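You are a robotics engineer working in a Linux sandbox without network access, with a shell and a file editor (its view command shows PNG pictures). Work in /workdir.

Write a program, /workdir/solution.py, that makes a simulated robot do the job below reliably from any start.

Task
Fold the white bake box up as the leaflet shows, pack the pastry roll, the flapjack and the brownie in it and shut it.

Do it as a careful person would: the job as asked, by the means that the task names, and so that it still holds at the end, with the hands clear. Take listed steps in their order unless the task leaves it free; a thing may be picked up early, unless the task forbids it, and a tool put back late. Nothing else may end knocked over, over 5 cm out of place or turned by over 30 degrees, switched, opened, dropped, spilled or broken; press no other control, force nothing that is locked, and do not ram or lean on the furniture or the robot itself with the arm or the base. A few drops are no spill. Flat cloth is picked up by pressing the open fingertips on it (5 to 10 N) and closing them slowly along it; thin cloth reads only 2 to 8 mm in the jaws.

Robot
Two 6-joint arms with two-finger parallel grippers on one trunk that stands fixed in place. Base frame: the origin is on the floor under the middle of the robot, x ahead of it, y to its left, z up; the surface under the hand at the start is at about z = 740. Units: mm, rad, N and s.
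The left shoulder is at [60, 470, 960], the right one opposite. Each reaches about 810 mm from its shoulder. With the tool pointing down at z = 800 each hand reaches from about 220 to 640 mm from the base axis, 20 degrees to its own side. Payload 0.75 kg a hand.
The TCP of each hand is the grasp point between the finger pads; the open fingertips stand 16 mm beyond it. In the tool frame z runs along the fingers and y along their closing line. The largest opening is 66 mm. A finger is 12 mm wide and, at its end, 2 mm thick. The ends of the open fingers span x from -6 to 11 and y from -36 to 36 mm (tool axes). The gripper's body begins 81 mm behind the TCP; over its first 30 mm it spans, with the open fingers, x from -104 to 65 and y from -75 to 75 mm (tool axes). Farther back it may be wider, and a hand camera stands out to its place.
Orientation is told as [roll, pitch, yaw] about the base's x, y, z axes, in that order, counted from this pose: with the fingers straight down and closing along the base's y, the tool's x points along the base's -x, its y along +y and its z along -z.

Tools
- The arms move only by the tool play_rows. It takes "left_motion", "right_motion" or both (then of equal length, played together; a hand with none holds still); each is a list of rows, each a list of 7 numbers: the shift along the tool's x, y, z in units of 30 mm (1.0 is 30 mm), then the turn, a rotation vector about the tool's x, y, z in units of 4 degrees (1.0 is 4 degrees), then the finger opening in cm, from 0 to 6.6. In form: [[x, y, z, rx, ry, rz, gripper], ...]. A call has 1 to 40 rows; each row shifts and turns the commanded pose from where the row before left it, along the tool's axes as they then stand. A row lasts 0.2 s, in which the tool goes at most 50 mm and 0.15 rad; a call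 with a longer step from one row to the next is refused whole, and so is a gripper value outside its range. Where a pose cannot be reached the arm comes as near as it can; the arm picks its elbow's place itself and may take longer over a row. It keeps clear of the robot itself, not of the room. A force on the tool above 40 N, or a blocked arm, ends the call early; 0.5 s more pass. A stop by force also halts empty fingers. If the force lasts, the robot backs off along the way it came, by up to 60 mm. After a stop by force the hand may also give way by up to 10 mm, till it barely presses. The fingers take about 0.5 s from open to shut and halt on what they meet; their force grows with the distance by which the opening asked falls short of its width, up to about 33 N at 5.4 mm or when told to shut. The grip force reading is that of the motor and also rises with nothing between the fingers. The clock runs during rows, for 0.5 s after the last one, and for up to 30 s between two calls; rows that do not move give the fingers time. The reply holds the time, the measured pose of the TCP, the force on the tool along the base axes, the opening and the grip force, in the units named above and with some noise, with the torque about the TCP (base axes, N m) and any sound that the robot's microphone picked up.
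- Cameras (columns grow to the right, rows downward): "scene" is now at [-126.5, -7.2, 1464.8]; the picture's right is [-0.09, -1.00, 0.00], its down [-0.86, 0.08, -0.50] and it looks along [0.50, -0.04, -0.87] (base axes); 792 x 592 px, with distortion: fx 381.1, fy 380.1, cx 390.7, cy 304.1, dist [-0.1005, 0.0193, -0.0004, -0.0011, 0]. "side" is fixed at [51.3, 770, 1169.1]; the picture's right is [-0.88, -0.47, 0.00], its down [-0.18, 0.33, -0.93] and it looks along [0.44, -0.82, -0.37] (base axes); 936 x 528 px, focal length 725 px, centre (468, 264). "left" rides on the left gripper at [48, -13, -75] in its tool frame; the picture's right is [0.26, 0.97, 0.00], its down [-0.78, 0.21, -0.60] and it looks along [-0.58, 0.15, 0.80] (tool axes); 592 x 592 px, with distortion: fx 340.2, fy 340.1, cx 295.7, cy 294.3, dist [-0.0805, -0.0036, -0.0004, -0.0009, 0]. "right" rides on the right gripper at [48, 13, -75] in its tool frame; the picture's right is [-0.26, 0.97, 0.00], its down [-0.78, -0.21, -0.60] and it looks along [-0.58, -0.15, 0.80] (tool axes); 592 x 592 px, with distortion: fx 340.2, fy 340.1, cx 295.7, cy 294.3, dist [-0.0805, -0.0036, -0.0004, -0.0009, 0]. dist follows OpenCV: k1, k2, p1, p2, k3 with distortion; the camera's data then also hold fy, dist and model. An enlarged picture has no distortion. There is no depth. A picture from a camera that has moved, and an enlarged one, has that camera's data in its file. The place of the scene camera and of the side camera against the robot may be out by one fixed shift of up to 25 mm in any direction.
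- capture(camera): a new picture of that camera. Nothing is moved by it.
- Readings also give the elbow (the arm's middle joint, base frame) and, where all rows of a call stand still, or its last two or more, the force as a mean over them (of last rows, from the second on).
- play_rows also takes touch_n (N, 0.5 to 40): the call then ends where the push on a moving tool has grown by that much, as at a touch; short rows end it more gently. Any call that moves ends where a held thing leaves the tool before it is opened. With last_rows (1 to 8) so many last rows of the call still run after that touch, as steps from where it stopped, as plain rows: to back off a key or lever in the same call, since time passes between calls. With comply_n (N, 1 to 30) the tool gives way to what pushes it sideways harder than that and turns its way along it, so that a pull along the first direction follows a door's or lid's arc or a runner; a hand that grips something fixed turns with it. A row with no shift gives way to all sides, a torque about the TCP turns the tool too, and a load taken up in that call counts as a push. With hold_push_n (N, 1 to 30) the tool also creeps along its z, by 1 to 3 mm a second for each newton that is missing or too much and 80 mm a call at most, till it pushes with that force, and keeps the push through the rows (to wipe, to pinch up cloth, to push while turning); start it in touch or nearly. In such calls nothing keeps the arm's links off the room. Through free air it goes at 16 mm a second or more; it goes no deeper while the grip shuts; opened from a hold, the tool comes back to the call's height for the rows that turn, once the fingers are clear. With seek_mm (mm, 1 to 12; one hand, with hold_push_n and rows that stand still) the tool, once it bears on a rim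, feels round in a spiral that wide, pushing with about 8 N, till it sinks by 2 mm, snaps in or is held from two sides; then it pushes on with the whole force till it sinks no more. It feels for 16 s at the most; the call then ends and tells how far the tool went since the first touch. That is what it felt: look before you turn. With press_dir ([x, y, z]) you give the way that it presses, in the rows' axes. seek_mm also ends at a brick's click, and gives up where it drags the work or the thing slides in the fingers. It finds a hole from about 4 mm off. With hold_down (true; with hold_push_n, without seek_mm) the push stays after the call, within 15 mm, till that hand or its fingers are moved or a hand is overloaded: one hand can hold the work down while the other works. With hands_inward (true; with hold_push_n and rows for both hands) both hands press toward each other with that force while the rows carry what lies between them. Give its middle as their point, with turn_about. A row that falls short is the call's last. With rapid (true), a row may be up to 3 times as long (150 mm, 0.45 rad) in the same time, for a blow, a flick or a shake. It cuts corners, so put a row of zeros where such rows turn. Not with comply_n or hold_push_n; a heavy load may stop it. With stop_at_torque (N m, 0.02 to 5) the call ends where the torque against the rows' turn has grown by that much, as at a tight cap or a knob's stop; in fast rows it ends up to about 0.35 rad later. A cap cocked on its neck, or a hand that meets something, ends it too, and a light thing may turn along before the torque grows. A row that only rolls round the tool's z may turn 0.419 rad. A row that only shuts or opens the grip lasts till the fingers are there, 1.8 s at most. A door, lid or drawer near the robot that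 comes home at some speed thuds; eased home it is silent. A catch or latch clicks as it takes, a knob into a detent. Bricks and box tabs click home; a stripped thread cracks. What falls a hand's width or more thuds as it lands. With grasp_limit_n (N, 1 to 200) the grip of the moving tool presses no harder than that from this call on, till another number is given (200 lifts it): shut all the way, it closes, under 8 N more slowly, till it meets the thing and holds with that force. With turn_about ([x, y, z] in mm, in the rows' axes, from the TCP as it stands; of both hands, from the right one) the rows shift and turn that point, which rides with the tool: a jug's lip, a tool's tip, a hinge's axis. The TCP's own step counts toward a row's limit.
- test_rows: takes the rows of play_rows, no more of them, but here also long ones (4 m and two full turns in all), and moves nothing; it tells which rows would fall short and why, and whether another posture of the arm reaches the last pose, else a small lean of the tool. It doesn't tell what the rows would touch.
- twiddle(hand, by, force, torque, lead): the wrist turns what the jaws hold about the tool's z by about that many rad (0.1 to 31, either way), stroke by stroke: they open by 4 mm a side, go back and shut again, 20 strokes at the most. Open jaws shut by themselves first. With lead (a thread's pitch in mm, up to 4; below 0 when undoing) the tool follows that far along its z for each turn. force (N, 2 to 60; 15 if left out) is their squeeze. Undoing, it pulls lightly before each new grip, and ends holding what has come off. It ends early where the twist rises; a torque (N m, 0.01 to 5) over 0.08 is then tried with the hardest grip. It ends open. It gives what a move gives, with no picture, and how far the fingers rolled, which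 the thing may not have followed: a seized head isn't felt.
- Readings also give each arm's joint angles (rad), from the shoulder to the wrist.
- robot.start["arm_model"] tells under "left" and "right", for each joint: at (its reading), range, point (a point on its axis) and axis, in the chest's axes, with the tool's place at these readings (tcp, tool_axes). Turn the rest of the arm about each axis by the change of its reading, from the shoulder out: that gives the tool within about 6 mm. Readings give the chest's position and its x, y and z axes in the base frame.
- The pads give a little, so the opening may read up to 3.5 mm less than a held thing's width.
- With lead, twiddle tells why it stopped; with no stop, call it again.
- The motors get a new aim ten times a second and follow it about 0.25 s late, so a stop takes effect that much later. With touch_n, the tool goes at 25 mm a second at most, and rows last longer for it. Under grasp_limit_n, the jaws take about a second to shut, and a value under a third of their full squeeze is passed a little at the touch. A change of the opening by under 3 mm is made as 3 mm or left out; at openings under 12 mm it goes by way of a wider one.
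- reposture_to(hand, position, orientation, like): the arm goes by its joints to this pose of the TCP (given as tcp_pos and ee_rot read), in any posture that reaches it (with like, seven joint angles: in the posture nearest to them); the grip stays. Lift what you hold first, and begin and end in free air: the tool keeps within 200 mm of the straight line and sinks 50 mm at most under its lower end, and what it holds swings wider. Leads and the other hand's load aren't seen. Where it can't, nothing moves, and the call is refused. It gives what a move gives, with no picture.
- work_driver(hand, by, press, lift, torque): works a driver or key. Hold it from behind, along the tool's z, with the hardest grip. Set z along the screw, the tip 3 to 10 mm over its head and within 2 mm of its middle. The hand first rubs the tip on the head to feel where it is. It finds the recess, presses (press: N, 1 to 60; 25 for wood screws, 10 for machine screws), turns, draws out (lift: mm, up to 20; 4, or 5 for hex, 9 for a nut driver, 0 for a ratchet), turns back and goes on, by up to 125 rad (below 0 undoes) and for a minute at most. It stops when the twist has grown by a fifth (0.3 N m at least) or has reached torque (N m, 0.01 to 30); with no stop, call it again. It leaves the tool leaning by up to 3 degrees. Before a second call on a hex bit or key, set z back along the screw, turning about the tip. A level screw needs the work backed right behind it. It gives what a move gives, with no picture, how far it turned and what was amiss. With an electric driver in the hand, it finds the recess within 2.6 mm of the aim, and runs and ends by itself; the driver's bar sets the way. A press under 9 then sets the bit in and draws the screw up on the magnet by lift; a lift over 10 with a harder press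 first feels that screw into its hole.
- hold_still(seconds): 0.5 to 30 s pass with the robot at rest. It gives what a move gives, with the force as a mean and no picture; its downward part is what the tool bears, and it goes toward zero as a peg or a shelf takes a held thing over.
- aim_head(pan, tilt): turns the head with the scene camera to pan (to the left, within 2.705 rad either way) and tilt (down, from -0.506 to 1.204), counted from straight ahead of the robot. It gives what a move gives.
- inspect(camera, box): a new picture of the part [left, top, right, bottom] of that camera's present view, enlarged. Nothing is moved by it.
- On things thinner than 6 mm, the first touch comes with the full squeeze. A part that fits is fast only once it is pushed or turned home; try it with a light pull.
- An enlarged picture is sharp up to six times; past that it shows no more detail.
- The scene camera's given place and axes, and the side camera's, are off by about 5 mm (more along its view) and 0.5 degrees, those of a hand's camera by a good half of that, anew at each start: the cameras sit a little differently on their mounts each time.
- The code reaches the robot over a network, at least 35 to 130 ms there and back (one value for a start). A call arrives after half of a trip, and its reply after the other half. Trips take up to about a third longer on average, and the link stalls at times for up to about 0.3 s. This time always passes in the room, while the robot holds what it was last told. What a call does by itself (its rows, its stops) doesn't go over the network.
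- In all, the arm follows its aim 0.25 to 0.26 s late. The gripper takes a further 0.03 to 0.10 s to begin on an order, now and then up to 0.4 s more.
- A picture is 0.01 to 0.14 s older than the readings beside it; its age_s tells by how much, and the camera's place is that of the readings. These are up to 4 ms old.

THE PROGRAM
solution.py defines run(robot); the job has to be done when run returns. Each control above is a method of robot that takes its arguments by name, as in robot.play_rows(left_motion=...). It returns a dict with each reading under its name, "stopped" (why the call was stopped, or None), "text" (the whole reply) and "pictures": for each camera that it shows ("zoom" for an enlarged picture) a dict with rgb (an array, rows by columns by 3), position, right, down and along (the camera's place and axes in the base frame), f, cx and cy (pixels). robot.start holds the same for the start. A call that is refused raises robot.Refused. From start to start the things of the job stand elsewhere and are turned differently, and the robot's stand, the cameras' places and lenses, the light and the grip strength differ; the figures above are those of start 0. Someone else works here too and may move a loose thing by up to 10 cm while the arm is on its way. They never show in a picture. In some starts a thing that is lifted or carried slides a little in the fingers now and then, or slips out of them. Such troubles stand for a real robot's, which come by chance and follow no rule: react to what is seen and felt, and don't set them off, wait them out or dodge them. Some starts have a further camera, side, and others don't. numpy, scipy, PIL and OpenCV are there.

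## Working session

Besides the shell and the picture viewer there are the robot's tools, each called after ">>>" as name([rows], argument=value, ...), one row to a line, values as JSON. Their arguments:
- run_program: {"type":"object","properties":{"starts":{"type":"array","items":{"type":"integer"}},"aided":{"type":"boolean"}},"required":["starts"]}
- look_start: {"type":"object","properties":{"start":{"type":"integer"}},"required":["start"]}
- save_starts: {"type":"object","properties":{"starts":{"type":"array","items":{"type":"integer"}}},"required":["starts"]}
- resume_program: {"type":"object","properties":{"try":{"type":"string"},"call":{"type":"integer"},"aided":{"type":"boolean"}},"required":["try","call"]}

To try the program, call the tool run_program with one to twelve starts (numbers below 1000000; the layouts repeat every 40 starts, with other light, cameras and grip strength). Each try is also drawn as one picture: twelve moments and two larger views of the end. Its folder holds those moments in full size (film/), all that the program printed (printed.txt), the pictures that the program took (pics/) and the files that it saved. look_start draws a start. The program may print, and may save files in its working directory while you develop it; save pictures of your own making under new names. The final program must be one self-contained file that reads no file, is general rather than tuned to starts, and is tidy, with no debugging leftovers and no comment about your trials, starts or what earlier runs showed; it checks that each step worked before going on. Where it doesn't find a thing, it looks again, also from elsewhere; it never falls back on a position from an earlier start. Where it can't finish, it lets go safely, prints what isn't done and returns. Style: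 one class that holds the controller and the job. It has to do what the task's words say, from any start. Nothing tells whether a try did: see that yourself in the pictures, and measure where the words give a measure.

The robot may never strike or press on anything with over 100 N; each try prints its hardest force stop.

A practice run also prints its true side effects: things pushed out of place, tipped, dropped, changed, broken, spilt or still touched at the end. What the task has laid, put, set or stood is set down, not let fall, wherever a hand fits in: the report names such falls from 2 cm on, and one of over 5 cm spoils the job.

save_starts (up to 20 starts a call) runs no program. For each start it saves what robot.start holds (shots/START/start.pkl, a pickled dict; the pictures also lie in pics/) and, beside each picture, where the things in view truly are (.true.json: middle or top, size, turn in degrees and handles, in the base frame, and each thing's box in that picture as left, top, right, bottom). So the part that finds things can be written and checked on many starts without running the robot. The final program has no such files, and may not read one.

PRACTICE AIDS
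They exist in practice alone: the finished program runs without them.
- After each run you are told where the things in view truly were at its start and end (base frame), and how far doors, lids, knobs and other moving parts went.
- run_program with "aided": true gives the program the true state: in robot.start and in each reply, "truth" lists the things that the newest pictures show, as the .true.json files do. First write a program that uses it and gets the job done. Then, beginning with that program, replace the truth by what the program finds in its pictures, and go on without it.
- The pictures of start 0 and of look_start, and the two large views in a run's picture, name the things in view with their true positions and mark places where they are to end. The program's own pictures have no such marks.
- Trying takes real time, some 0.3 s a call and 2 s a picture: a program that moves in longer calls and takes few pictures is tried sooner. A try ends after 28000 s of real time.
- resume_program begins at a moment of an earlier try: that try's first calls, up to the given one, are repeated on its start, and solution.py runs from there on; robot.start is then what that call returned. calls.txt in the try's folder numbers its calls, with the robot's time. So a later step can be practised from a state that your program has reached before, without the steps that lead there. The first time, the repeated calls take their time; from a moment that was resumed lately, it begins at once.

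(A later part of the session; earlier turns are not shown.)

>>> run_program(starts=[0], aided=true)

```text
start 0: the program ran to its end; ended at 4 s after 11 calls; force stops 0; side effects: none; picture: runs/003_start0/film.png
truly, at the start (base frame, mm): white bake box middle [388.0, -37.0, 741.0], turned -176.0 degrees; pastry roll middle [545.0, 222.0, 758.0], turned -106.0 degrees; white bake box inside top [389.0, -39.0, 743.0], turned -176.0 degrees; flapjack middle [474.0, 248.0, 755.0], turned -115.0 degrees; brownie middle [401.0, 275.0, 756.0], turned -102.0 degrees; white bake box right side middle [272.0, -46.0, 741.0], turned to 0.0 degrees (shut 90.0, open 0.0); white bake box back wall middle [396.0, -136.0, 741.0], turned to -0.0 degrees (shut 90.0, open 0.0); white bake box front wall middle [381.0, 63.0, 741.0], turned to -0.0 degrees (shut 90.0, open 0.0); white bake box right back ear middle [279.0, -145.0, 741.0], turned to 0.0 degrees (shut 90.0, open 0.0); orange t-shirt middle [534.0, 554.0, 775.0], its own corners (two of the hem, then the upper outer ends) [[593.0, 579.0, 741.0], [543.0, 531.0, 741.0], [428.0, 565.0, 741.0], [509.0, 593.0, 741.0]], the middle of its top edge [518.0, 575.0, 817.0], 17% lying open; baking sheet middle [474.0, 248.0, 744.0], turned -110.0 degrees; white bake box right front ear middle [264.0, 54.0, 741.0], turned to -0.0 degrees (shut 90.0, open 0.0); white bake box wall top middle [379.0, 91.0, 741.0], turned to -0.0 degrees (shut 90.0, open 0.0); white bake box left side middle [505.0, -28.0, 741.0], turned to 0.0 degrees (shut 90.0, open 0.0); white bake box inner wall middle [377.0, 120.0, 741.0], turned to -0.0 degrees (shut 90.0, open 0.0); white bake box left back ear middle [513.0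, -127.0, 741.0], turned to 0.0 degrees (shut 90.0, open 0.0)
truly, at the end (base frame, mm): white bake box middle [388.0, -37.0, 741.0], turned -176.0 degrees; pastry roll middle [545.0, 222.0, 758.0], turned -106.0 degrees; white bake box inside top [389.0, -39.0, 743.0], turned -176.0 degrees; flapjack middle [474.0, 248.0, 755.0], turned -115.0 degrees; brownie middle [401.0, 275.0, 756.0], turned -102.0 degrees; white bake box lid flap middle [410.0, -320.0, 741.0], turned to 0.0 degrees (shut 90.0, open 0.0); orange t-shirt middle [534.0, 554.0, 775.0], its own corners (two of the hem, then the upper outer ends) [[593.0, 579.0, 741.0], [543.0, 531.0, 741.0], [428.0, 565.0, 741.0], [509.0, 593.0, 741.0]], the middle of its top edge [518.0, 575.0, 817.0], 17% lying open; baking sheet middle [474.0, 248.0, 744.0], turned -110.0 degrees; white bake box right lid wing middle [297.0, -242.0, 741.0], turned to 0.0 degrees (shut 90.0, open 0.0); white bake box lid middle [403.0, -231.0, 741.0], turned to 0.0 degrees (shut 90.0, open 0.0); white bake box inner wall middle [377.0, 120.0, 741.0], turned to -0.0 degrees (shut 90.0, open 0.0); white bake box left lid wing middle [509.0, -226.0, 741.0], turned to 0.0 degrees (shut 90.0, open 0.0); lens cloth middle [487.0, -776.0, 756.0], its own corners [[459.0, -701.0, 741.0], [468.0, -782.0, 741.0], [552.0, -892.0, 741.0], [429.0, -802.0, 741.0]], 24% lying open; white bake box wall top middle [379.0, 91.0, 741.0], turned to -0.0 degrees (shut 90.0, open 0.0); white bake box left front ear middle [498.0, 72.0, 741.0], turned to -0.0 degrees (shut 90.0, open 0.0); white bake box right back ear middle [279.0, -145.0, 741.0], turned to 0.0 degrees (shut 90.0, open 0.0)
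truly, parts that move: white bake box right side turns from 90 (shut) to 0 (open) degrees: 0 at the start, 0 to 0 on the way, 0 at the end; white bake box back wall turns from 90 (shut) to 0 (open) degrees: -0 at the start, -0 to -0 on the way, -0 at the end; white bake box front wall turns from 90 (shut) to 0 (open) degrees: -0 at the start, -0 to -0 on the way, -0 at the end; white bake box right back ear turns from 90 (shut) to 0 (open) degrees: 0 at the start, 0 to 0 on the way, 0 at the end; white bake box right front ear turns from 90 (shut) to 0 (open) degrees: -0 at the start, -0 to -0 on the way, -0 at the end; white bake box wall top turns from 90 (shut) to 0 (open) degrees: -0 at the start, -0 to -0 on the way, -0 at the end; white bake box left side turns from 90 (shut) to 0 (open) degrees: 0 at the start, 0 to 0 on the way, 0 at the end; white bake box inner wall turns from 90 (shut) to 0 (open) degrees: -0 at the start, -0 to -0 on the way, -0 at the end
], "corners": [[411.0, 536.0, 745.0], [504.0, 439.0, 743.0], [619.0, 605.0, 799.0], [536.0, 651.0, 771.0]], "top_z": 843.0, "own_corners": [[593.0, 579.0, 741.0], [543.0, 531.0, 741.0], [428.0, 565.0, 741.0], [509.0, 593.0, 741.0]], "lies_open": 0.17, "neck": [518.0, 575.0, 817.0]}, {"name": "baking sheet", "centre": [474.0, 248.0, 744.0], "size": [160.0, 250.0, 8.0], "yaw": -110.0, "tilt": 0, "foot_top_z": [740.0, 748.0]}, {"name": "white bake box right lid wing", "centre": [297.0, -242.0, 741.0], "handles": [[283.0, -255.0, 741.0]], "moves": "turns", "axis": [-0.08, 1.0, 0.0], "pivot": [316.0, -237.0, 741.0], "now": 0.0, "shut_open": [90.0, 0.0]}, {"name": "white bake box lid", "centre": [403.0, -231.0, 741.0], "moves": "turns", "axis": [-1.0, -0.08, 0.0], "pivot": [398.0, -162.0, 741.0], "now": 0.0, "shut_open":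 [90.0, 0.0]}, {"name": "white bake box inner wall", "centre": [377.0, 120.0, 741.0], "handles": [[375.0, 137.0, 741.0]], "moves": "turns", "axis": [1.0, 0.08, 0.0], "pivot": [378.0, 95.0, 741.0], "now": -0.0, "shut_open": [90.0, 0.0]}, {"name": "white bake box left lid wing", "centre": [509.0, -226.0, 741.0], "handles": [[526.0, -237.0, 741.0]], "moves": "turns", "axis": [0.08, -1.0, 0.0], "pivot": [490.0, -224.0, 741.0], "now": 0.0, "shut_open": [90.0, 0.0]}, {"name": "lens cloth", "centre": [487.0, -776.0, 756.0], "corners": [[471.0, -678.0, 754.0], [449.0, -877.0, 744.0], [552.0, -892.0, 741.0], [508.0, -679.0, 774.0]], "top_z": 789.0, "own_corners": [[459.0, -701.0, 741.0], [468.0, -782.0, 741.0], [552.0, -892.0, 741.0], [429.0, -802.0, 741.0]], "lies_open": 0.24}, {"name": "white bake box wall top", "centre": [379.0, 91.0, 741.0], "moves": "turns", "axis": [1.0, 0.08, 0.0], "pivot": [379.0, 88.0, 741.0], "now": -0.0, "shut_open": [90.0, 0.0]}, {"name": "white bake box left front ear", "centre": [498.0, 72.0, 741.0], "handles": [[486.0, 93.0, 741.0]], "moves": "turns", "axis": [1.0, 0.08, 0.0], "pivot": [500.0, 42.0, 741.0], "now": -0.0, "shut_open": [90.0, 0.0]}, {"name": "white bake box right back ear", "centre": [279.0, -145.0, 741.0], "handles": [[285.0, -166.0, 741.0]], "moves": "turns", "axis": [-1.0, -0.08, 0.0], "pivot": [276.0, -116.0, 741.0], "now": 0.0, "shut_open": [90.0, 0.0]}]
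{'position': array([-110.2,   -4.7, 1482.3]), 'right': array([-0.049 , -0.9988,  0.    ]), 'down': array([-0.7507,  0.0368, -0.6596]), 'along': array([ 0.6588, -0.0323, -0.7516]), 'f': 1727.1, 'cx': 35.0, 'cy': 78.7, 'age_s': 0.043, 'rgb': (588, 792, 3)}
```

```bash
cd /workdir; ls -R runs/003_start0; cat runs/003_start0/calls.txt; cut -c1-600 runs/003_start0/printed.txt
```

```text
runs/003_start0:
calls.txt
film
film.png
pics
printed.txt
solution.py

runs/003_start0/film:
00_0s.png
01_0s.png
02_0s.png
03_3s.png
04_3s.png
05_3s.png
06_3s.png
07_3s.png
08_3s.png
09_4s.png
10_4s.png
11_4s.png

runs/003_start0/pics:
000_left.json
000_left.png
000_right.json
000_right.png
000_scene.json
000_scene.png
000_side.json
000_side.png
003_scene.json
003_scene.png
004_zoom.json
004_zoom.png
005_zoom.json
005_zoom.png
006_zoom.json
006_zoom.png
007_zoom.json
007_zoom.png
008_zoom.json
008_zoom.png
009_zoom.json
009_zoom.png
010_zoom.json
010_zoom.png
011_zoom.json
011_zoom.png
1 2.1 s reposture_to
2 3.3 s aim_head
3 3.4 s capture
4 3.5 s inspect
5 3.6 s inspect
6 3.7 s inspect
7 3.8 s inspect
8 3.9 s inspect
9 3.9 s inspect
10 4.0 s inspect
11 4.1 s inspect
['Refused', 'start']
[{"name": "white bake box", "centre": [388.0, -37.0, 741.0], "size": [183.0, 148.0, 3.0], "yaw": -176.0, "tilt": 0, "foot_top_z": [740.0, 743.0]}, {"name": "pastry roll", "centre": [545.0, 222.0, 758.0], "size": [100.0, 40.0, 28.0], "yaw": -106.0, "tilt": 0, "foot_top_z": [744.0, 772.0]}, {"name": "white bake box inside", "top": [389.0, -39.0, 743.0], "size": [156.0, 111.0], "yaw": -176.0}, {"name": "flapjack", "centre": [474.0, 248.0, 755.0], "size": [85.0, 38.0, 22.0], "yaw": -115.0, "tilt": 0, "foot_top_z": [744.0, 766.0]}, {"name": "brownie", "centre": [401.0, 275.0, 756.0], "size": [52.0,
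time: 2.1
left_tcp_pos: [427.2, 390.2, 1012.3]
left_ee_rot: [0.002, 0.007, 0.0]
left_contact_force: [-2.6, 0.4, -1.7]
left_wrist_torque: [-0.17, -0.2, 0.05]
left_opening: 66.1
left_finger_force: 0.1
left_joint angles: [0.215, 0.07, 0.0, 1.646, 0.0, 1.435, 0.213]
left_elbow: [139.2, 453.0, 1255.1]
right_tcp_pos: [351.3, -478.9, 992.7]
right_ee_rot: [0.002, 0.026, -0.004]
right_contact_force: [11.6, 0.5, 2.7]
right_wrist_torque: [0.05, 0.31, -0.07]
right_opening: 66.1
right_finger_force: 0.0
right_joint angles: [-0.031, -0.176, 0.0, 1.995, 0.002, 1.351, -0.03]
right_elbow: [66.0, -470.0, 1266.0]
chest position: [0.3, 0.1, 960.1]
chest axes: [[1.0, -0.0001, 0.0], [0.0001, 1.0, 0.0], [0.0, 0.0, 1.0]]
head pan, tilt: [-0.089, 1.047]
dict_keys(['stopped', 'text', 'time', 'left_tcp_pos', 'left_ee_rot', 'left_contact_force', 'left_wrist_torque', 'left_opening', 'left_finger_force', 'left_joint angles', 'left_elbow', 'right_tcp_pos', 'right_ee_rot', 'right_contact_force', 'right_wrist_torque', 'right_opening', 'right_finger_force', 'right_joint angles', 'right_elbow', 'chest position', 'chest axes', 'head pan, tilt', 'truth', 'pictures'])
time: 3.3
left_tcp_pos: [427.2, 390.2, 1012.4]
left_ee_rot: [0.002, 0.007, 0.0]
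left_contact_force: [-2.9, 0.8, -1.7]
left_wrist_torque: [-0.1, -0.21, -0.03]
left_opening: 66.1
left_finger_force: 0.1
left_joint angles: [0.215, 0.07, 0.0, 1.644, 0.0, 1.435, 0.213]
left_elbow: [139.2, 453.0, 1255.1]
right_tcp_pos: [351.0, -479.2, 992.5]
right_ee_rot: [0.002, 0.028, -0.002]
right_contact_force: [12.0, 0.0, 1.0]
right_wrist_torque: [0.07, 0.02, -0.07]
right_opening: 66.1
right_finger_force: 0.0
right_joint angles: [-0.031, -0.178, 0.0, 1.997, 0.0, 1.351, -0.031]
right_elbow: [66.0, -470.0, 1266.0]
chest position: [0.3, 0.1, 960.1]
chest axes: [[1.0, 0.0, 0.0], [0.0, 1.0, 0.0], [0.0, 0.0, 1.0]]
head pan, tilt: [-0.049, 0.85] dict_keys([])
394.0308142348806 246.04109795408033
3.37 times; it has an f, cx and cy of its own
7.13 times; it has an f, cx and cy of its own
7.10 times; it has an f, cx and cy of its own
7.27 times; it has an f, cx and cy of its own
7.25 times; it has an f, cx and cy of its own
2.95 times; it has an f, cx and cy of its own
[{"name": "white bake box", "centre": [388.0, -37.0, 741.0], "size": [183.0, 148.0, 3.0], "yaw": -176.0, "tilt": 0, "foot_top_z": [740.0, 743.0]}, {"name": "pastry roll", "centre": [545.0, 222.0, 758.0], "size": [100.0, 40.0, 28.0], "yaw": -106.0, "tilt": 0, "foot_top_z": [744.0, 772.0]}, {"name": "white bake box inside", "top": [389.0, -39.0, 743.0], "size": [156.0, 111.0], "yaw": -176.0}, {"name": "flapjack", "centre": [474.0, 248.0, 755.0], "size": [85.0, 38.0, 22.0], "yaw": -115.0, "tilt": 0, "foot_top_z": [744.0, 766.0]}, {"name": "brownie", "centre": [401.0, 275.0, 756.0], "size": [52.0,
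4.83 times; it has an f, cx and cy of its own
[{"name": "white bake box", "centre": [388.0, -37.0, 741.0], "size": [183.0, 148.0, 3.0], "yaw": -176.0, "tilt": 0, "foot_top_z": [740.0, 743.0]}, {"name": "pastry roll", "centre": [545.0, 222.0, 758.0], "size": [100.0, 40.0, 28.0], "yaw": -106.0, "tilt": 0, "foot_top_z": [744.0, 772.0]}, {"name": "white bake box inside", "top": [389.0, -39.0, 743.0], "size": [156.0, 111.0], "yaw": -176.0}, {"name": "flapjack", "centre": [474.0, 248.0, 755.0], "size": [85.0, 38.0, 22.0], "yaw": -115.0, "tilt": 0, "foot_top_z": [744.0, 766.0]}, {"name": "brownie", "centre": [401.0, 275.0, 756.0], "size": [52.0,
4.53 times; it has an f, cx and cy of its own
[{"name": "white bake box", "centre": [388.0, -37.0, 741.0], "size": [183.0, 148.0, 3.0], "yaw": -176.0, "tilt": 0, "foot_top_z": [740.0, 743.0]}, {"name": "pastry roll", "centre": [545.0, 222.0, 758.0], "size": [100.0, 40.0, 28.0], "yaw": -106.0, "tilt": 0, "foot_top_z": [744.0, 772.0]}, {"name": "white bake box inside", "top": [389.0, -39.0, 743.0], "size": [156.0, 111.0], "yaw": -176.0}, {"name": "flapjack", "centre": [474.0, 248.0, 755.0], "size": [85.0, 38.0, 22.0], "yaw": -115.0, "tilt": 0, "foot_top_z": [744.0, 766.0]}, {"name": "brownie", "centre": [401.0, 275.0, 756.0], "size": [52.0,
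{'position': array([-110.2,   -4.7, 1482.3]), 'right': array([-0.049 , -0.9988,  0.    ]), 'down': array([-0.7507,  0.0368, -0.6596]), 'along': array([ 0.6588, -0.0323, -0.7516]), 'f': 1727.1, 'cx': 35.0, 'cy': 78.7, 'age_s': 0.043, 'rgb': (588, 792, 3)}
```

View /workdir/runs/003_start0/pics/004_zoom.png

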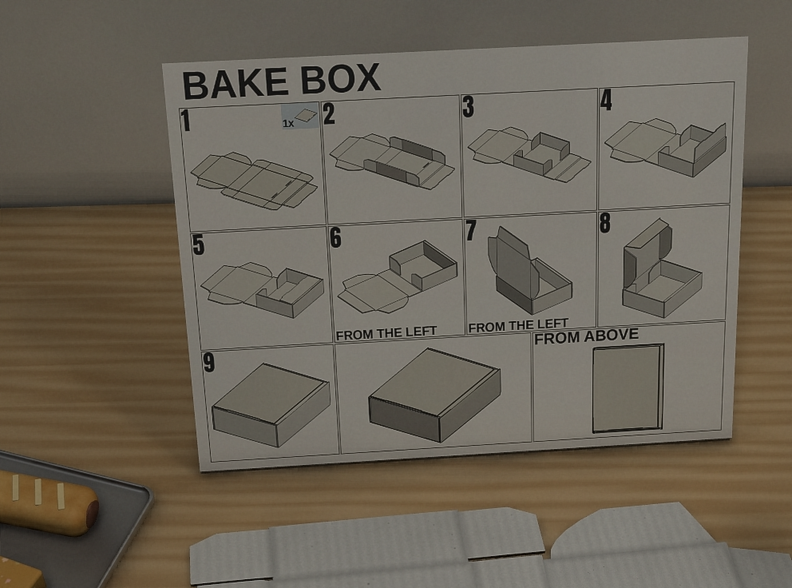

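```bash
cd /workdir; python3 -c "
from PIL import Image
import numpy as np
ims=[np.array(Image.open(f'runs/003_start0/pics/00{i}_zoom.png').convert('RGB')) for i in (5,6,7,8)]
print([i.shape for i in ims])
h=min(i.shape[0] for i in ims); w=min(i.shape[1] for i in ims)
ims=[i[:h,:w] for i in ims]
Image.fromarray(np.vstack([np.hstack(ims[:2]),np.hstack(ims[2:])])).save('v/leaf.png')
"
```

```text
[(588, 792, 3), (588, 792, 3), (588, 792, 3), (588, 792, 3)]
```

View /workdir/v/leaf.png

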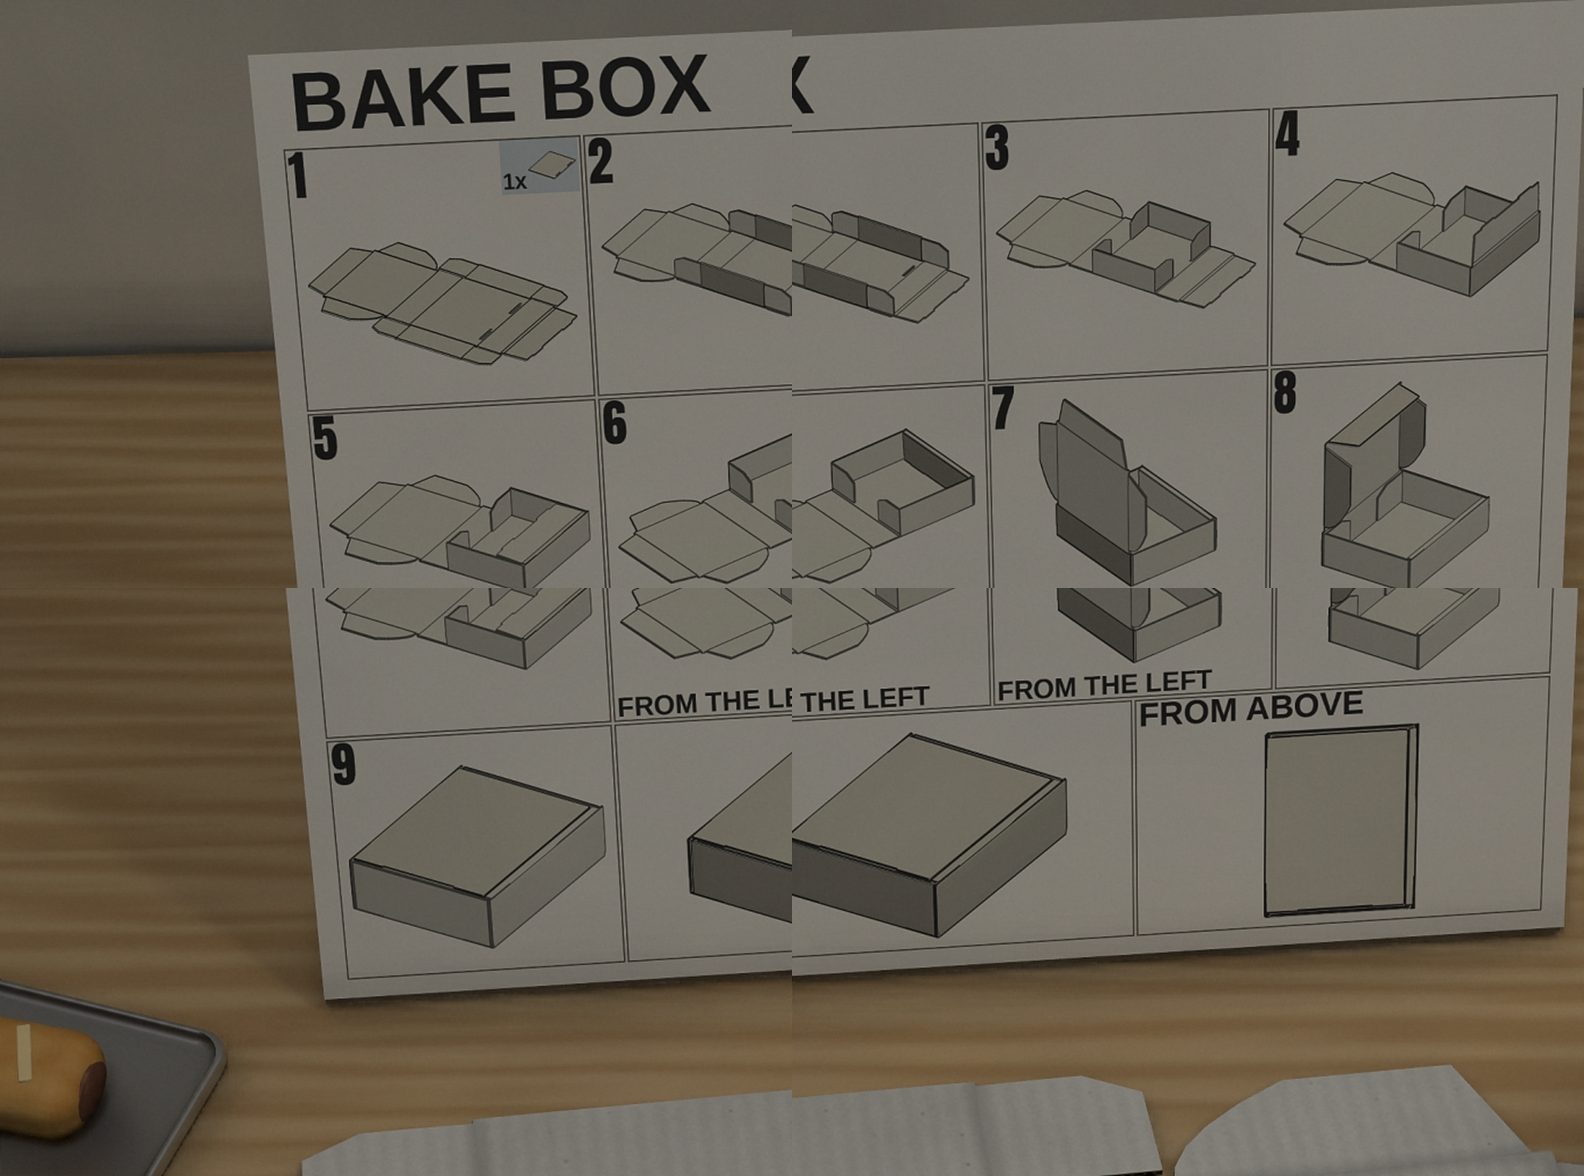

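View /workdir/runs/003_start0/pics/009_zoom.png

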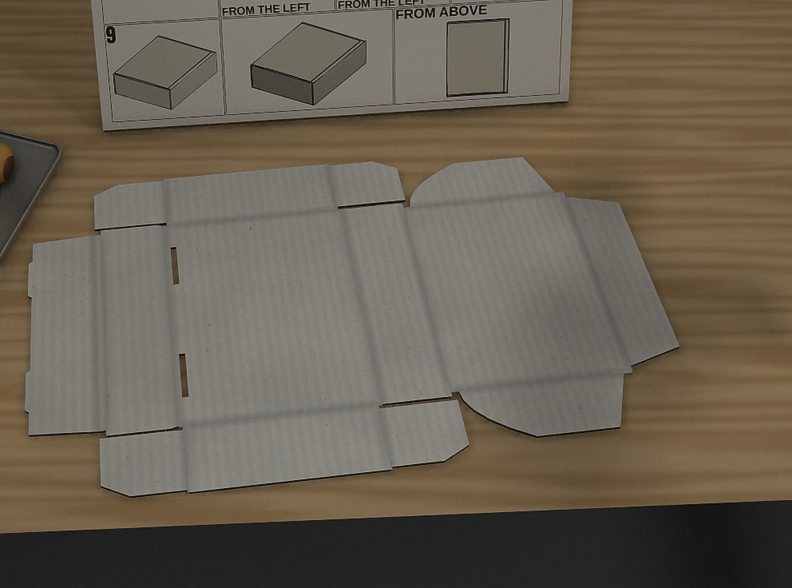

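```bash
cd /workdir; cat > geo.py <<'EOF'
import json, numpy as np, collections, glob
acc=collections.defaultdict(list)
def add(names):
    b=names['white bake box']
    # precise yaw from pivots
    c=np.array(b['centre'])
    yaw=np.radians(b['yaw']); 
    if np.cos(yaw)<0: yaw+=np.pi
    R=np.array([[np.cos(yaw),-np.sin(yaw),0],[np.sin(yaw),np.cos(yaw),0],[0,0,1]])
    for n,t in names.items():
        if 'bake box' in n:
            for k in ('centre','pivot','top'):
                if k in t: acc[n,k].append(R.T@(np.array(t[k])-c))
            if 'handles' in t: acc[n,'h'].append(R.T@(np.array(t['handles'][0])-c))
            if 'axis' in t: acc[n,'axis'].append(R.T@(np.array(t['axis'])))
for s in range(40):
    names={}
    for c in ['scene','left','right','side']:
        t=json.load(open(f'shots/{s}/pics/000_{c}.true.json'))
        for th in t['things']: names[th['name']]=th
    add(names)
    if s<40: print(s,[(n[:6],names[n]['size'],names[n]['yaw'],names[n]['centre'][:2]) for n in ('pastry roll','flapjack','brownie') if n in names])
for k in sorted(acc): print(k,len(acc[k]),np.round(np.mean(acc[k],0),1),np.round(np.std(acc[k],0),1))
EOF
python3 geo.py
cat > rect.py <<'EOF'
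import json, numpy as np, cv2
from PIL import Image
def load(p):
    c=json.load(open(p+'.json')); c['rgb']=np.array(Image.open(p+'.png').convert('RGB')); return c
def project(c,P):
    d=P-np.array(c['position']); z=d@np.array(c['along']); x=d@np.array(c['right'])/z; y=d@np.array(c['down'])/z
    if 'dist' in c:
        k1,k2,p1,p2,k3=c['dist']; r=x*x+y*y; s=1+k1*r+k2*r*r+k3*r**3
        x,y=x*s+2*p1*x*y+p2*(r+2*x*x),y*s+p1*(r+2*y*y)+2*p2*x*y
    return np.stack([c['cx']+c['f']*x,c['cy']+c.get('fy',c['f'])*y],-1)
if __name__=='__main__':
    c=load('runs/003_start0/pics/009_zoom')
    yaw=np.radians(4.4); o=np.array([388.3,-37,743])
    ex=np.array([np.cos(yaw),np.sin(yaw),0]); ey=np.array([-np.sin(yaw),np.cos(yaw),0])
    S=2.8
    X,Y=np.meshgrid(170-np.arange(int(340*S))/S,220-np.arange(int(560*S))/S,indexing='ij')
    uv=project(c,o+X[...,None]*ex+Y[...,None]*ey).astype(np.float32)
    im=cv2.remap(c['rgb'],uv[...,0],uv[...,1],cv2.INTER_CUBIC)
    im=np.clip(im*1.6,0,255).astype(np.uint8)
    for x in range(-150,151,50):
        cv2.line(im,(0,int((170-x)*S)),(15,int((170-x)*S)),(255,0,0),1); cv2.putText(im,str(x),(15,int((170-x)*S)),0,.5,(255,0,0))
    for y in range(-300,201,50):
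        cv2.line(im,(int((220-y)*S),0),(int((220-y)*S),15),(255,0,0),1); cv2.putText(im,str(y),(int((220-y)*S),30),0,.5,(255,0,0))
    Image.fromarray(im).save('v/rect.png')
EOF
python3 rect.py
```

```text
0 [('pastry', [100.0, 40.0, 28.0], -106.0, [545.0, 222.0]), ('flapja', [85.0, 38.0, 22.0], -115.0, [474.0, 248.0]), ('browni', [52.0, 48.0, 24.0], -102.0, [401.0, 275.0])]
1 [('pastry', [100.0, 40.0, 28.0], 52.0, [395.0, 247.0]), ('flapja', [85.0, 38.0, 22.0], 43.0, [451.0, 197.0]), ('browni', [52.0, 48.0, 24.0], 56.0, [509.0, 145.0])]
2 [('pastry', [100.0, 40.0, 28.0], 52.0, [467.0, 250.0]), ('flapja', [85.0, 38.0, 22.0], 43.0, [523.0, 200.0]), ('browni', [52.0, 48.0, 24.0], 56.0, [581.0, 147.0])]
3 [('pastry', [100.0, 40.0, 28.0], -6.0, [509.0, 335.0]), ('flapja', [85.0, 38.0, 22.0], -15.0, [496.0, 262.0]), ('browni', [52.0, 48.0, 24.0], -2.0, [483.0, 185.0])]
4 [('pastry', [100.0, 40.0, 28.0], -68.0, [571.0, 193.0]), ('flapja', [85.0, 38.0, 22.0], -77.0, [500.0, 169.0]), ('browni', [52.0, 48.0, 24.0], -64.0, [426.0, 145.0])]
5 [('pastry', [100.0, 40.0, 28.0], -71.0, [441.0, 200.0]), ('flapja', [85.0, 38.0, 22.0], -80.0, [369.0, 180.0]), ('browni', [52.0, 48.0, 24.0], -67.0, [294.0, 160.0])]
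6 [('pastry', [100.0, 40.0, 28.0], 80.0, [324.0, 270.0]), ('flapja', [85.0, 38.0, 22.0], 71.0, [396.0, 252.0]), ('browni', [52.0, 48.0, 24.0], 84.0, [472.0, 234.0])]
7 [('pastry', [100.0, 40.0, 28.0], 114.0, [352.0, 209.0]), ('flapja', [85.0, 38.0, 22.0], 105.0, [422.0, 235.0]), ('browni', [52.0, 48.0, 24.0], 118.0, [495.0, 262.0])]
8 [('pastry', [100.0, 40.0, 28.0], -113.0, [459.0, 240.0]), ('flapja', [85.0, 38.0, 22.0], -122.0, [392.0, 274.0]), ('browni', [52.0, 48.0, 24.0], -109.0, [323.0, 310.0])]
9 [('pastry', [100.0, 40.0, 28.0], 164.0, [423.0, 109.0]), ('flapja', [85.0, 38.0, 22.0], 155.0, [448.0, 180.0]), ('browni', [52.0, 48.0, 24.0], 168.0, [475.0, 253.0])]
10 [('pastry', [100.0, 40.0, 28.0], 21.0, [502.0, 290.0]), ('flapja', [85.0, 38.0, 22.0], 12.0, [524.0, 218.0]), ('browni', [52.0, 48.0, 24.0], 25.0, [547.0, 144.0])]
11 [('pastry', [100.0, 40.0, 28.0], 32.0, [397.0, 326.0]), ('flapja', [85.0, 38.0, 22.0], 23.0, [433.0, 260.0]), ('browni', [52.0, 48.0, 24.0], 36.0, [470.0, 192.0])]
12 [('pastry', [100.0, 40.0, 28.0], -98.0, [469.0, 172.0]), ('flapja', [85.0, 38.0, 22.0], -107.0, [396.0, 188.0]), ('browni', [52.0, 48.0, 24.0], -94.0, [320.0, 205.0])]
13 [('pastry', [100.0, 40.0, 28.0], -105.0, [523.0, 175.0]), ('flapja', [85.0, 38.0, 22.0], -114.0, [453.0, 200.0]), ('browni', [52.0, 48.0, 24.0], -101.0, [379.0, 226.0])]
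14 [('pastry', [100.0, 40.0, 28.0], -147.0, [448.0, 158.0]), ('flapja', [85.0, 38.0, 22.0], -156.0, [412.0, 224.0]), ('browni', [52.0, 48.0, 24.0], -143.0, [374.0, 292.0])]
15 [('pastry', [100.0, 40.0, 28.0], 2.0, [490.0, 331.0]), ('flapja', [85.0, 38.0, 22.0], -7.0, [487.0, 256.0]), ('browni', [52.0, 48.0, 24.0], 6.0, [484.0, 178.0])]
16 [('pastry', [100.0, 40.0, 28.0], -76.0, [580.0, 286.0]), ('flapja', [85.0, 38.0, 22.0], -85.0, [506.0, 273.0]), ('browni', [52.0, 48.0, 24.0], -72.0, [429.0, 260.0])]
17 [('pastry', [100.0, 40.0, 28.0], -5.0, [438.0, 204.0]), ('flapja', [85.0, 38.0, 22.0], -14.0, [426.0, 130.0]), ('browni', [52.0, 48.0, 24.0], -1.0, [413.0, 53.0])]
18 [('pastry', [100.0, 40.0, 28.0], -61.0, [526.0, 140.0]), ('flapja', [85.0, 38.0, 22.0], -70.0, [458.0, 109.0]), ('browni', [52.0, 48.0, 24.0], -57.0, [387.0, 76.0])]
19 [('pastry', [100.0, 40.0, 28.0], -29.0, [417.0, 202.0]), ('flapja', [85.0, 38.0, 22.0], -38.0, [376.0, 139.0]), ('browni', [52.0, 48.0, 24.0], -25.0, [333.0, 74.0])]
20 [('pastry', [100.0, 40.0, 28.0], 140.0, [448.0, 216.0]), ('flapja', [85.0, 38.0, 22.0], 131.0, [501.0, 270.0]), ('browni', [52.0, 48.0, 24.0], 144.0, [555.0, 326.0])]
21 [('pastry', [100.0, 40.0, 28.0], -151.0, [465.0, 99.0]), ('flapja', [85.0, 38.0, 22.0], -160.0, [433.0, 167.0]), ('browni', [52.0, 48.0, 24.0], -147.0, [400.0, 237.0])]
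22 [('pastry', [100.0, 40.0, 28.0], 13.0, [402.0, 203.0]), ('flapja', [85.0, 38.0, 22.0], 4.0, [414.0, 129.0]), ('browni', [52.0, 48.0, 24.0], 17.0, [426.0, 52.0])]
23 [('pastry', [100.0, 40.0, 28.0], 132.0, [341.0, 65.0]), ('flapja', [85.0, 38.0, 22.0], 123.0, [400.0, 111.0]), ('browni', [52.0, 48.0, 24.0], 136.0, [461.0, 159.0])]
24 [('pastry', [100.0, 40.0, 28.0], -75.0, [467.0, 327.0]), ('flapja', [85.0, 38.0, 22.0], -84.0, [394.0, 313.0]), ('browni', [52.0, 48.0, 24.0], -71.0, [317.0, 298.0])]
25 [('pastry', [100.0, 40.0, 28.0], -103.0, [656.0, 132.0]), ('flapja', [85.0, 38.0, 22.0], -112.0, [584.0, 154.0]), ('browni', [52.0, 48.0, 24.0], -99.0, [509.0, 176.0])]
26 [('pastry', [100.0, 40.0, 28.0], 113.0, [388.0, 193.0]), ('flapja', [85.0, 38.0, 22.0], 104.0, [459.0, 218.0]), ('browni', [52.0, 48.0, 24.0], 117.0, [532.0, 243.0])]
27 [('pastry', [100.0, 40.0, 28.0], -76.0, [451.0, 93.0]), ('flapja', [85.0, 38.0, 22.0], -85.0, [377.0, 80.0]), ('browni', [52.0, 48.0, 24.0], -72.0, [300.0, 67.0])]
28 [('pastry', [100.0, 40.0, 28.0], 64.0, [359.0, 366.0]), ('flapja', [85.0, 38.0, 22.0], 55.0, [424.0, 329.0]), ('browni', [52.0, 48.0, 24.0], 68.0, [492.0, 290.0])]
29 [('pastry', [100.0, 40.0, 28.0], -112.0, [497.0, 113.0]), ('flapja', [85.0, 38.0, 22.0], -121.0, [430.0, 145.0]), ('browni', [52.0, 48.0, 24.0], -108.0, [360.0, 179.0])]
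30 [('pastry', [100.0, 40.0, 28.0], 66.0, [330.0, 134.0]), ('flapja', [85.0, 38.0, 22.0], 57.0, [396.0, 99.0]), ('browni', [52.0, 48.0, 24.0], 70.0, [465.0, 62.0])]
31 [('pastry', [100.0, 40.0, 28.0], -15.0, [344.0, 283.0]), ('flapja', [85.0, 38.0, 22.0], -24.0, [320.0, 212.0]), ('browni', [52.0, 48.0, 24.0], -11.0, [294.0, 139.0])]
32 [('pastry', [100.0, 40.0, 28.0], -10.0, [395.0, 188.0]), ('flapja', [85.0, 38.0, 22.0], -19.0, [377.0, 115.0]), ('browni', [52.0, 48.0, 24.0], -6.0, [358.0, 39.0])]
33 [('pastry', [100.0, 40.0, 28.0], -24.0, [468.0, 188.0]), ('flapja', [85.0, 38.0, 22.0], -33.0, [433.0, 122.0]), ('browni', [52.0, 48.0, 24.0], -20.0, [396.0, 53.0])]
34 [('pastry', [100.0, 40.0, 28.0], -86.0, [610.0, 177.0]), ('flapja', [85.0, 38.0, 22.0], -95.0, [535.0, 177.0]), ('browni', [52.0, 48.0, 24.0], -82.0, [457.0, 177.0])]
35 [('pastry', [100.0, 40.0, 28.0], -25.0, [578.0, 320.0]), ('flapja', [85.0, 38.0, 22.0], -34.0, [542.0, 254.0]), ('browni', [52.0, 48.0, 24.0], -21.0, [504.0, 186.0])]
36 [('pastry', [100.0, 40.0, 28.0], 167.0, [439.0, 145.0]), ('flapja', [85.0, 38.0, 22.0], 158.0, [460.0, 217.0]), ('browni', [52.0, 48.0, 24.0], 171.0, [483.0, 291.0])]
37 [('pastry', [100.0, 40.0, 28.0], 124.0, [432.0, 235.0]), ('flapja', [85.0, 38.0, 22.0], 115.0, [497.0, 272.0]), ('browni', [52.0, 48.0, 24.0], 128.0, [565.0, 311.0])]
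38 [('pastry', [100.0, 40.0, 28.0], 51.0, [381.0, 373.0]), ('flapja', [85.0, 38.0, 22.0], 42.0, [436.0, 322.0]), ('browni', [52.0, 48.0, 24.0], 55.0, [493.0, 269.0])]
39 [('pastry', [100.0, 40.0, 28.0], 11.0, [309.0, 189.0]), ('flapja', [85.0, 38.0, 22.0], 2.0, [318.0, 114.0]), ('browni', [52.0, 48.0, 24.0], 15.0, [327.0, 37.0])]
('white bake box', 'centre') 40 [0. 0. 0.] [0. 0. 0.]
('white bake box back wall', 'axis') 40 [-1. -0.  0.] [0.3 0.  0. ]
('white bake box back wall', 'centre') 40 [  0.  -94.8   0. ] [ 0.6 31.1  0. ]
('white bake box back wall', 'pivot') 40 [ -0.  -70.4   0. ] [ 0.5 23.2  0. ]
('white bake box front wall', 'axis') 39 [1. 0. 0.] [0. 0. 0.]
('white bake box front wall', 'centre') 39 [-0.1 99.8  0. ] [0.6 0.4 0. ]
('white bake box front wall', 'pivot') 39 [ 0.1 74.   0. ] [0.5 0.4 0. ]
('white bake box inner wall', 'axis') 37 [1. 0. 0.] [0. 0. 0.]
('white bake box inner wall', 'centre') 37 [ -0.  157.1   0. ] [0.8 0.4 0. ]
('white bake box inner wall', 'h') 37 [-1.000e-01  1.743e+02  0.000e+00] [0.9 0.4 0. ]
('white bake box inner wall', 'pivot') 37 [  0.  131.9   0. ] [0.8 0.4 0. ]
('white bake box inside', 'top') 40 [ 0.1 -1.6  2. ] [0.3 0.8 0. ]
('white bake box left back ear', 'axis') 18 [-0.9 -0.   0. ] [0.5 0.  0. ]
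('white bake box left back ear', 'centre') 18 [104.1 -88.2   0. ] [53.5 45.6  0. ]
('white bake box left back ear', 'h') 18 [  94.9 -107.7    0. ] [48.9 55.7  0. ]
('white bake box left back ear', 'pivot') 18 [104.7 -62.9   0. ] [53.9 32.4  0. ]
('white bake box left front ear', 'axis') 24 [0.9 0.  0. ] [0.4 0.  0. ]
('white bake box left front ear', 'centre') 24 [107.   91.8   0. ] [46.9 39.9  0. ]
('white bake box left front ear', 'h') 24 [ 97.8 112.6   0. ] [42.9 48.9  0. ]
('white bake box left front ear', 'pivot') 24 [107.9  65.    0. ] [47.2 28.1  0. ]
('white bake box left lid wing', 'axis') 1 [0. 1. 0.] [0. 0. 0.]
('white bake box left lid wing', 'centre') 1 [-105.6  198.1    0. ] [0. 0. 0.]
('white bake box left lid wing', 'h') 1 [-120.9  210.4    0. ] [0. 0. 0.]
('white bake box left lid wing', 'pivot') 1 [-86.2 194.9   0. ] [0. 0. 0.]
('white bake box left side', 'axis') 38 [ 0.  -0.9  0. ] [0.  0.3 0. ]
('white bake box left side', 'centre') 38 [111.   0.   0.] [37.6  0.6  0. ]
('white bake box left side', 'pivot') 38 [86.7 -0.   0. ] [29.3  0.6  0. ]
('white bake box lid', 'axis') 17 [-0.9 -0.   0. ] [0.5 0.  0. ]
('white bake box lid', 'centre') 17 [ 1.000e-01 -1.714e+02  0.000e+00] [ 0.9 91.4  0. ]
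('white bake box lid', 'pivot') 17 [   0.  -110.3    0. ] [ 0.7 58.9  0. ]
('white bake box lid flap', 'axis') 2 [ 0. -0.  0.] [1. 0. 0.]
('white bake box lid flap', 'centre') 2 [ 2.  -0.1  0. ] [  0.4 284.    0. ]
('white bake box lid flap', 'h') 2 [ 2.  -0.1  0. ] [  0.6 298.3   0. ]
('white bake box lid flap', 'pivot') 2 [1.8 0.  0. ] [  0.6 263.2   0. ]
('white bake box right back ear', 'axis') 40 [-1. -0.  0.] [0.3 0.  0. ]
('white bake box right back ear', 'centre') 40 [-111.2  -94.4    0. ] [36.6 30.9  0. ]
('white bake box right back ear', 'h') 40 [-107.1 -115.2    0. ] [35.2 37.8  0. ]
('white bake box right back ear', 'pivot') 40 [-111.8  -67.1    0. ] [36.8 22.   0. ]
('white bake box right front ear', 'axis') 39 [1. 0. 0.] [0. 0. 0.]
('white bake box right front ear', 'centre') 39 [-117.  100.    0.] [0.6 0.7 0. ]
('white bake box right front ear', 'h') 39 [-112.8  122.7    0. ] [0.6 0.6 0. ]
('white bake box right front ear', 'pivot') 39 [-117.7   70.7    0. ] [0.6 0.8 0. ]
('white bake box right lid wing', 'axis') 22 [-0.   0.9  0. ] [0.  0.4 0. ]
('white bake box right lid wing', 'centre') 22 [ -96.9 -179.4    0. ] [44.5 82.   0. ]
('white bake box right lid wing', 'h') 22 [-111.  -190.1    0. ] [51.  87.1  0. ]
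('white bake box right lid wing', 'pivot') 22 [ -79.3 -176.6    0. ] [36.4 80.9  0. ]
('white bake box right side', 'axis') 40 [-0.  1.  0.] [0.  0.3 0. ]
('white bake box right side', 'centre') 40 [-1.112e+02  1.000e-01  0.000e+00] [36.5  0.7  0. ]
('white bake box right side', 'pivot') 40 [-87.  -0.   0.] [28.6  0.6  0. ]
('white bake box wall top', 'axis') 38 [1. 0. 0.] [0. 0. 0.]
('white bake box wall top', 'centre') 38 [ -0.  128.7   0. ] [0.7 0.4 0. ]
('white bake box wall top', 'pivot') 38 [ -0.  125.2   0. ] [0.7 0.4 0. ]
```

View /workdir/v/rect.png

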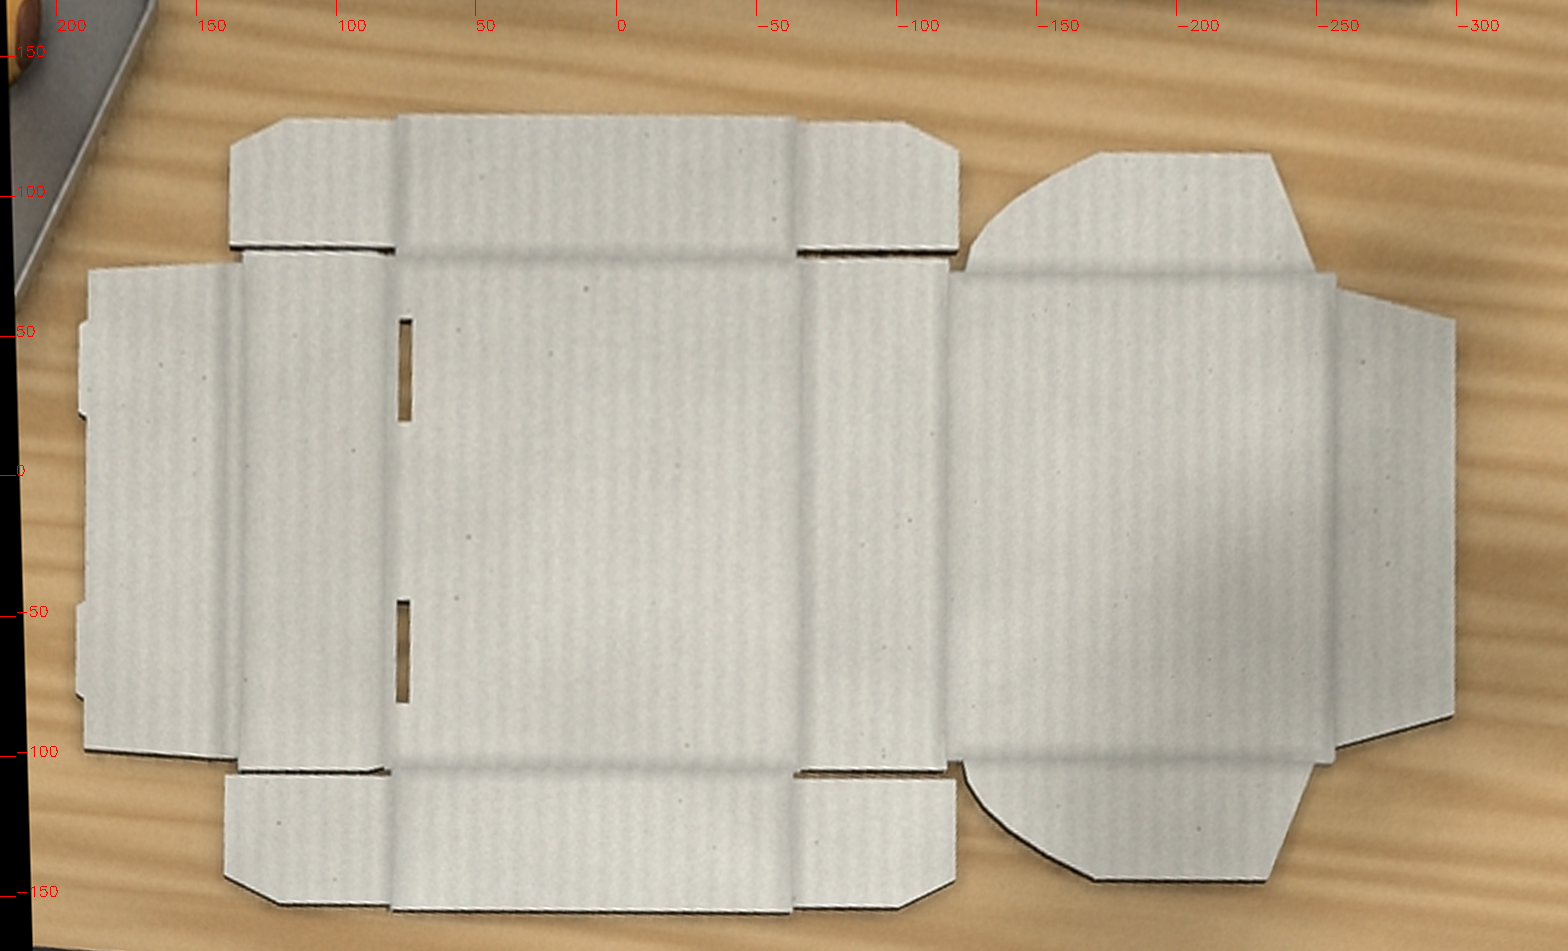

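```bash
cd /workdir; mkdir -p dev; cat > dev/probe.py <<'EOF'
X=1
EOF
cat > solution.py <<'EOF'
import numpy as np, json, pickle, os, sys, time
def show(tag,r):
    print(tag,r['time'],r['stopped'],r['right_tcp_pos'],r['right_ee_rot'],r['right_contact_force'],r['right_opening'],r['right_finger_force'],list(r['pictures'].keys()))
def run(robot):
    print(os.getcwd(), os.listdir('.'), os.path.exists('/workdir/dev/probe.py'), os.cpu_count())
    z=[0,0,0,0,0,0,6.6]
    t=time.time()
    for i in range(3): show('zero',robot.play_rows(right_motion=[z]))
    print('real',time.time()-t)
    r=robot.play_rows(right_motion=[[0,0,1,0,0,0,6.6]]*4); show('down120',r); print(r['text'])
    for i in range(3): show('zero',robot.play_rows(right_motion=[z]))
    for i in range(5): show('y+2',robot.play_rows(right_motion=[[0,2/30,0,0,0,0,6.6]]))
    for i in range(5): show('y-2',robot.play_rows(right_motion=[[0,-2/30,0,0,0,0,6.6]]))
    for i in range(6): show('z+2',robot.play_rows(right_motion=[[0,0,2/30,0,0,0,6.6]]))
    for i in range(8): show('z-2',robot.play_rows(right_motion=[[0,0,-2/30,0,0,0,6.6]]))
    r=robot.test_rows(right_motion=[[0,0,4,0,0,0,6.6],[0,10,0,0,0,0,6.6]]); print(r['text'])
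    r=robot.capture(camera='side'); p=r['pictures']['side']
    def proj(P):
        d=np.array(P)-p['position']
        return p['cx']+p['f']*d@p['right']/(d@p['along']),p['cy']+p['f']*d@p['down']/(d@p['along'])
    for yaw in (0.42,0.42+np.pi/2):
        r=robot.reposture_to(hand='right',position=[350,-50,860],orientation=[0,0,yaw]); show('rep',r)
        show('zero',robot.play_rows(right_motion=[z]))
        u,v=proj([350,-50,940]); u=int(u);v=int(v)
        robot.inspect(camera='side',box=[u-170,max(0,v-110),u+170,v+90])
        robot.capture(camera='right')
    r=robot.play_rows(right_motion=[[0,0,0,0,0,0,0]]); show('shut',r)
    robot.capture(camera='right')
    r=robot.reposture_to(hand='right',position=[350,-50,860],orientation=[0,0,0.42+np.pi/2]); show('rep',r)
    u,v=proj([350,-50,890]); u=int(u);v=int(v)
    robot.inspect(camera='side',box=[u-85,max(0,v-50),u+85,v+50])
    print('real',time.time()-t)
EOF
```

```text
(no output)
```

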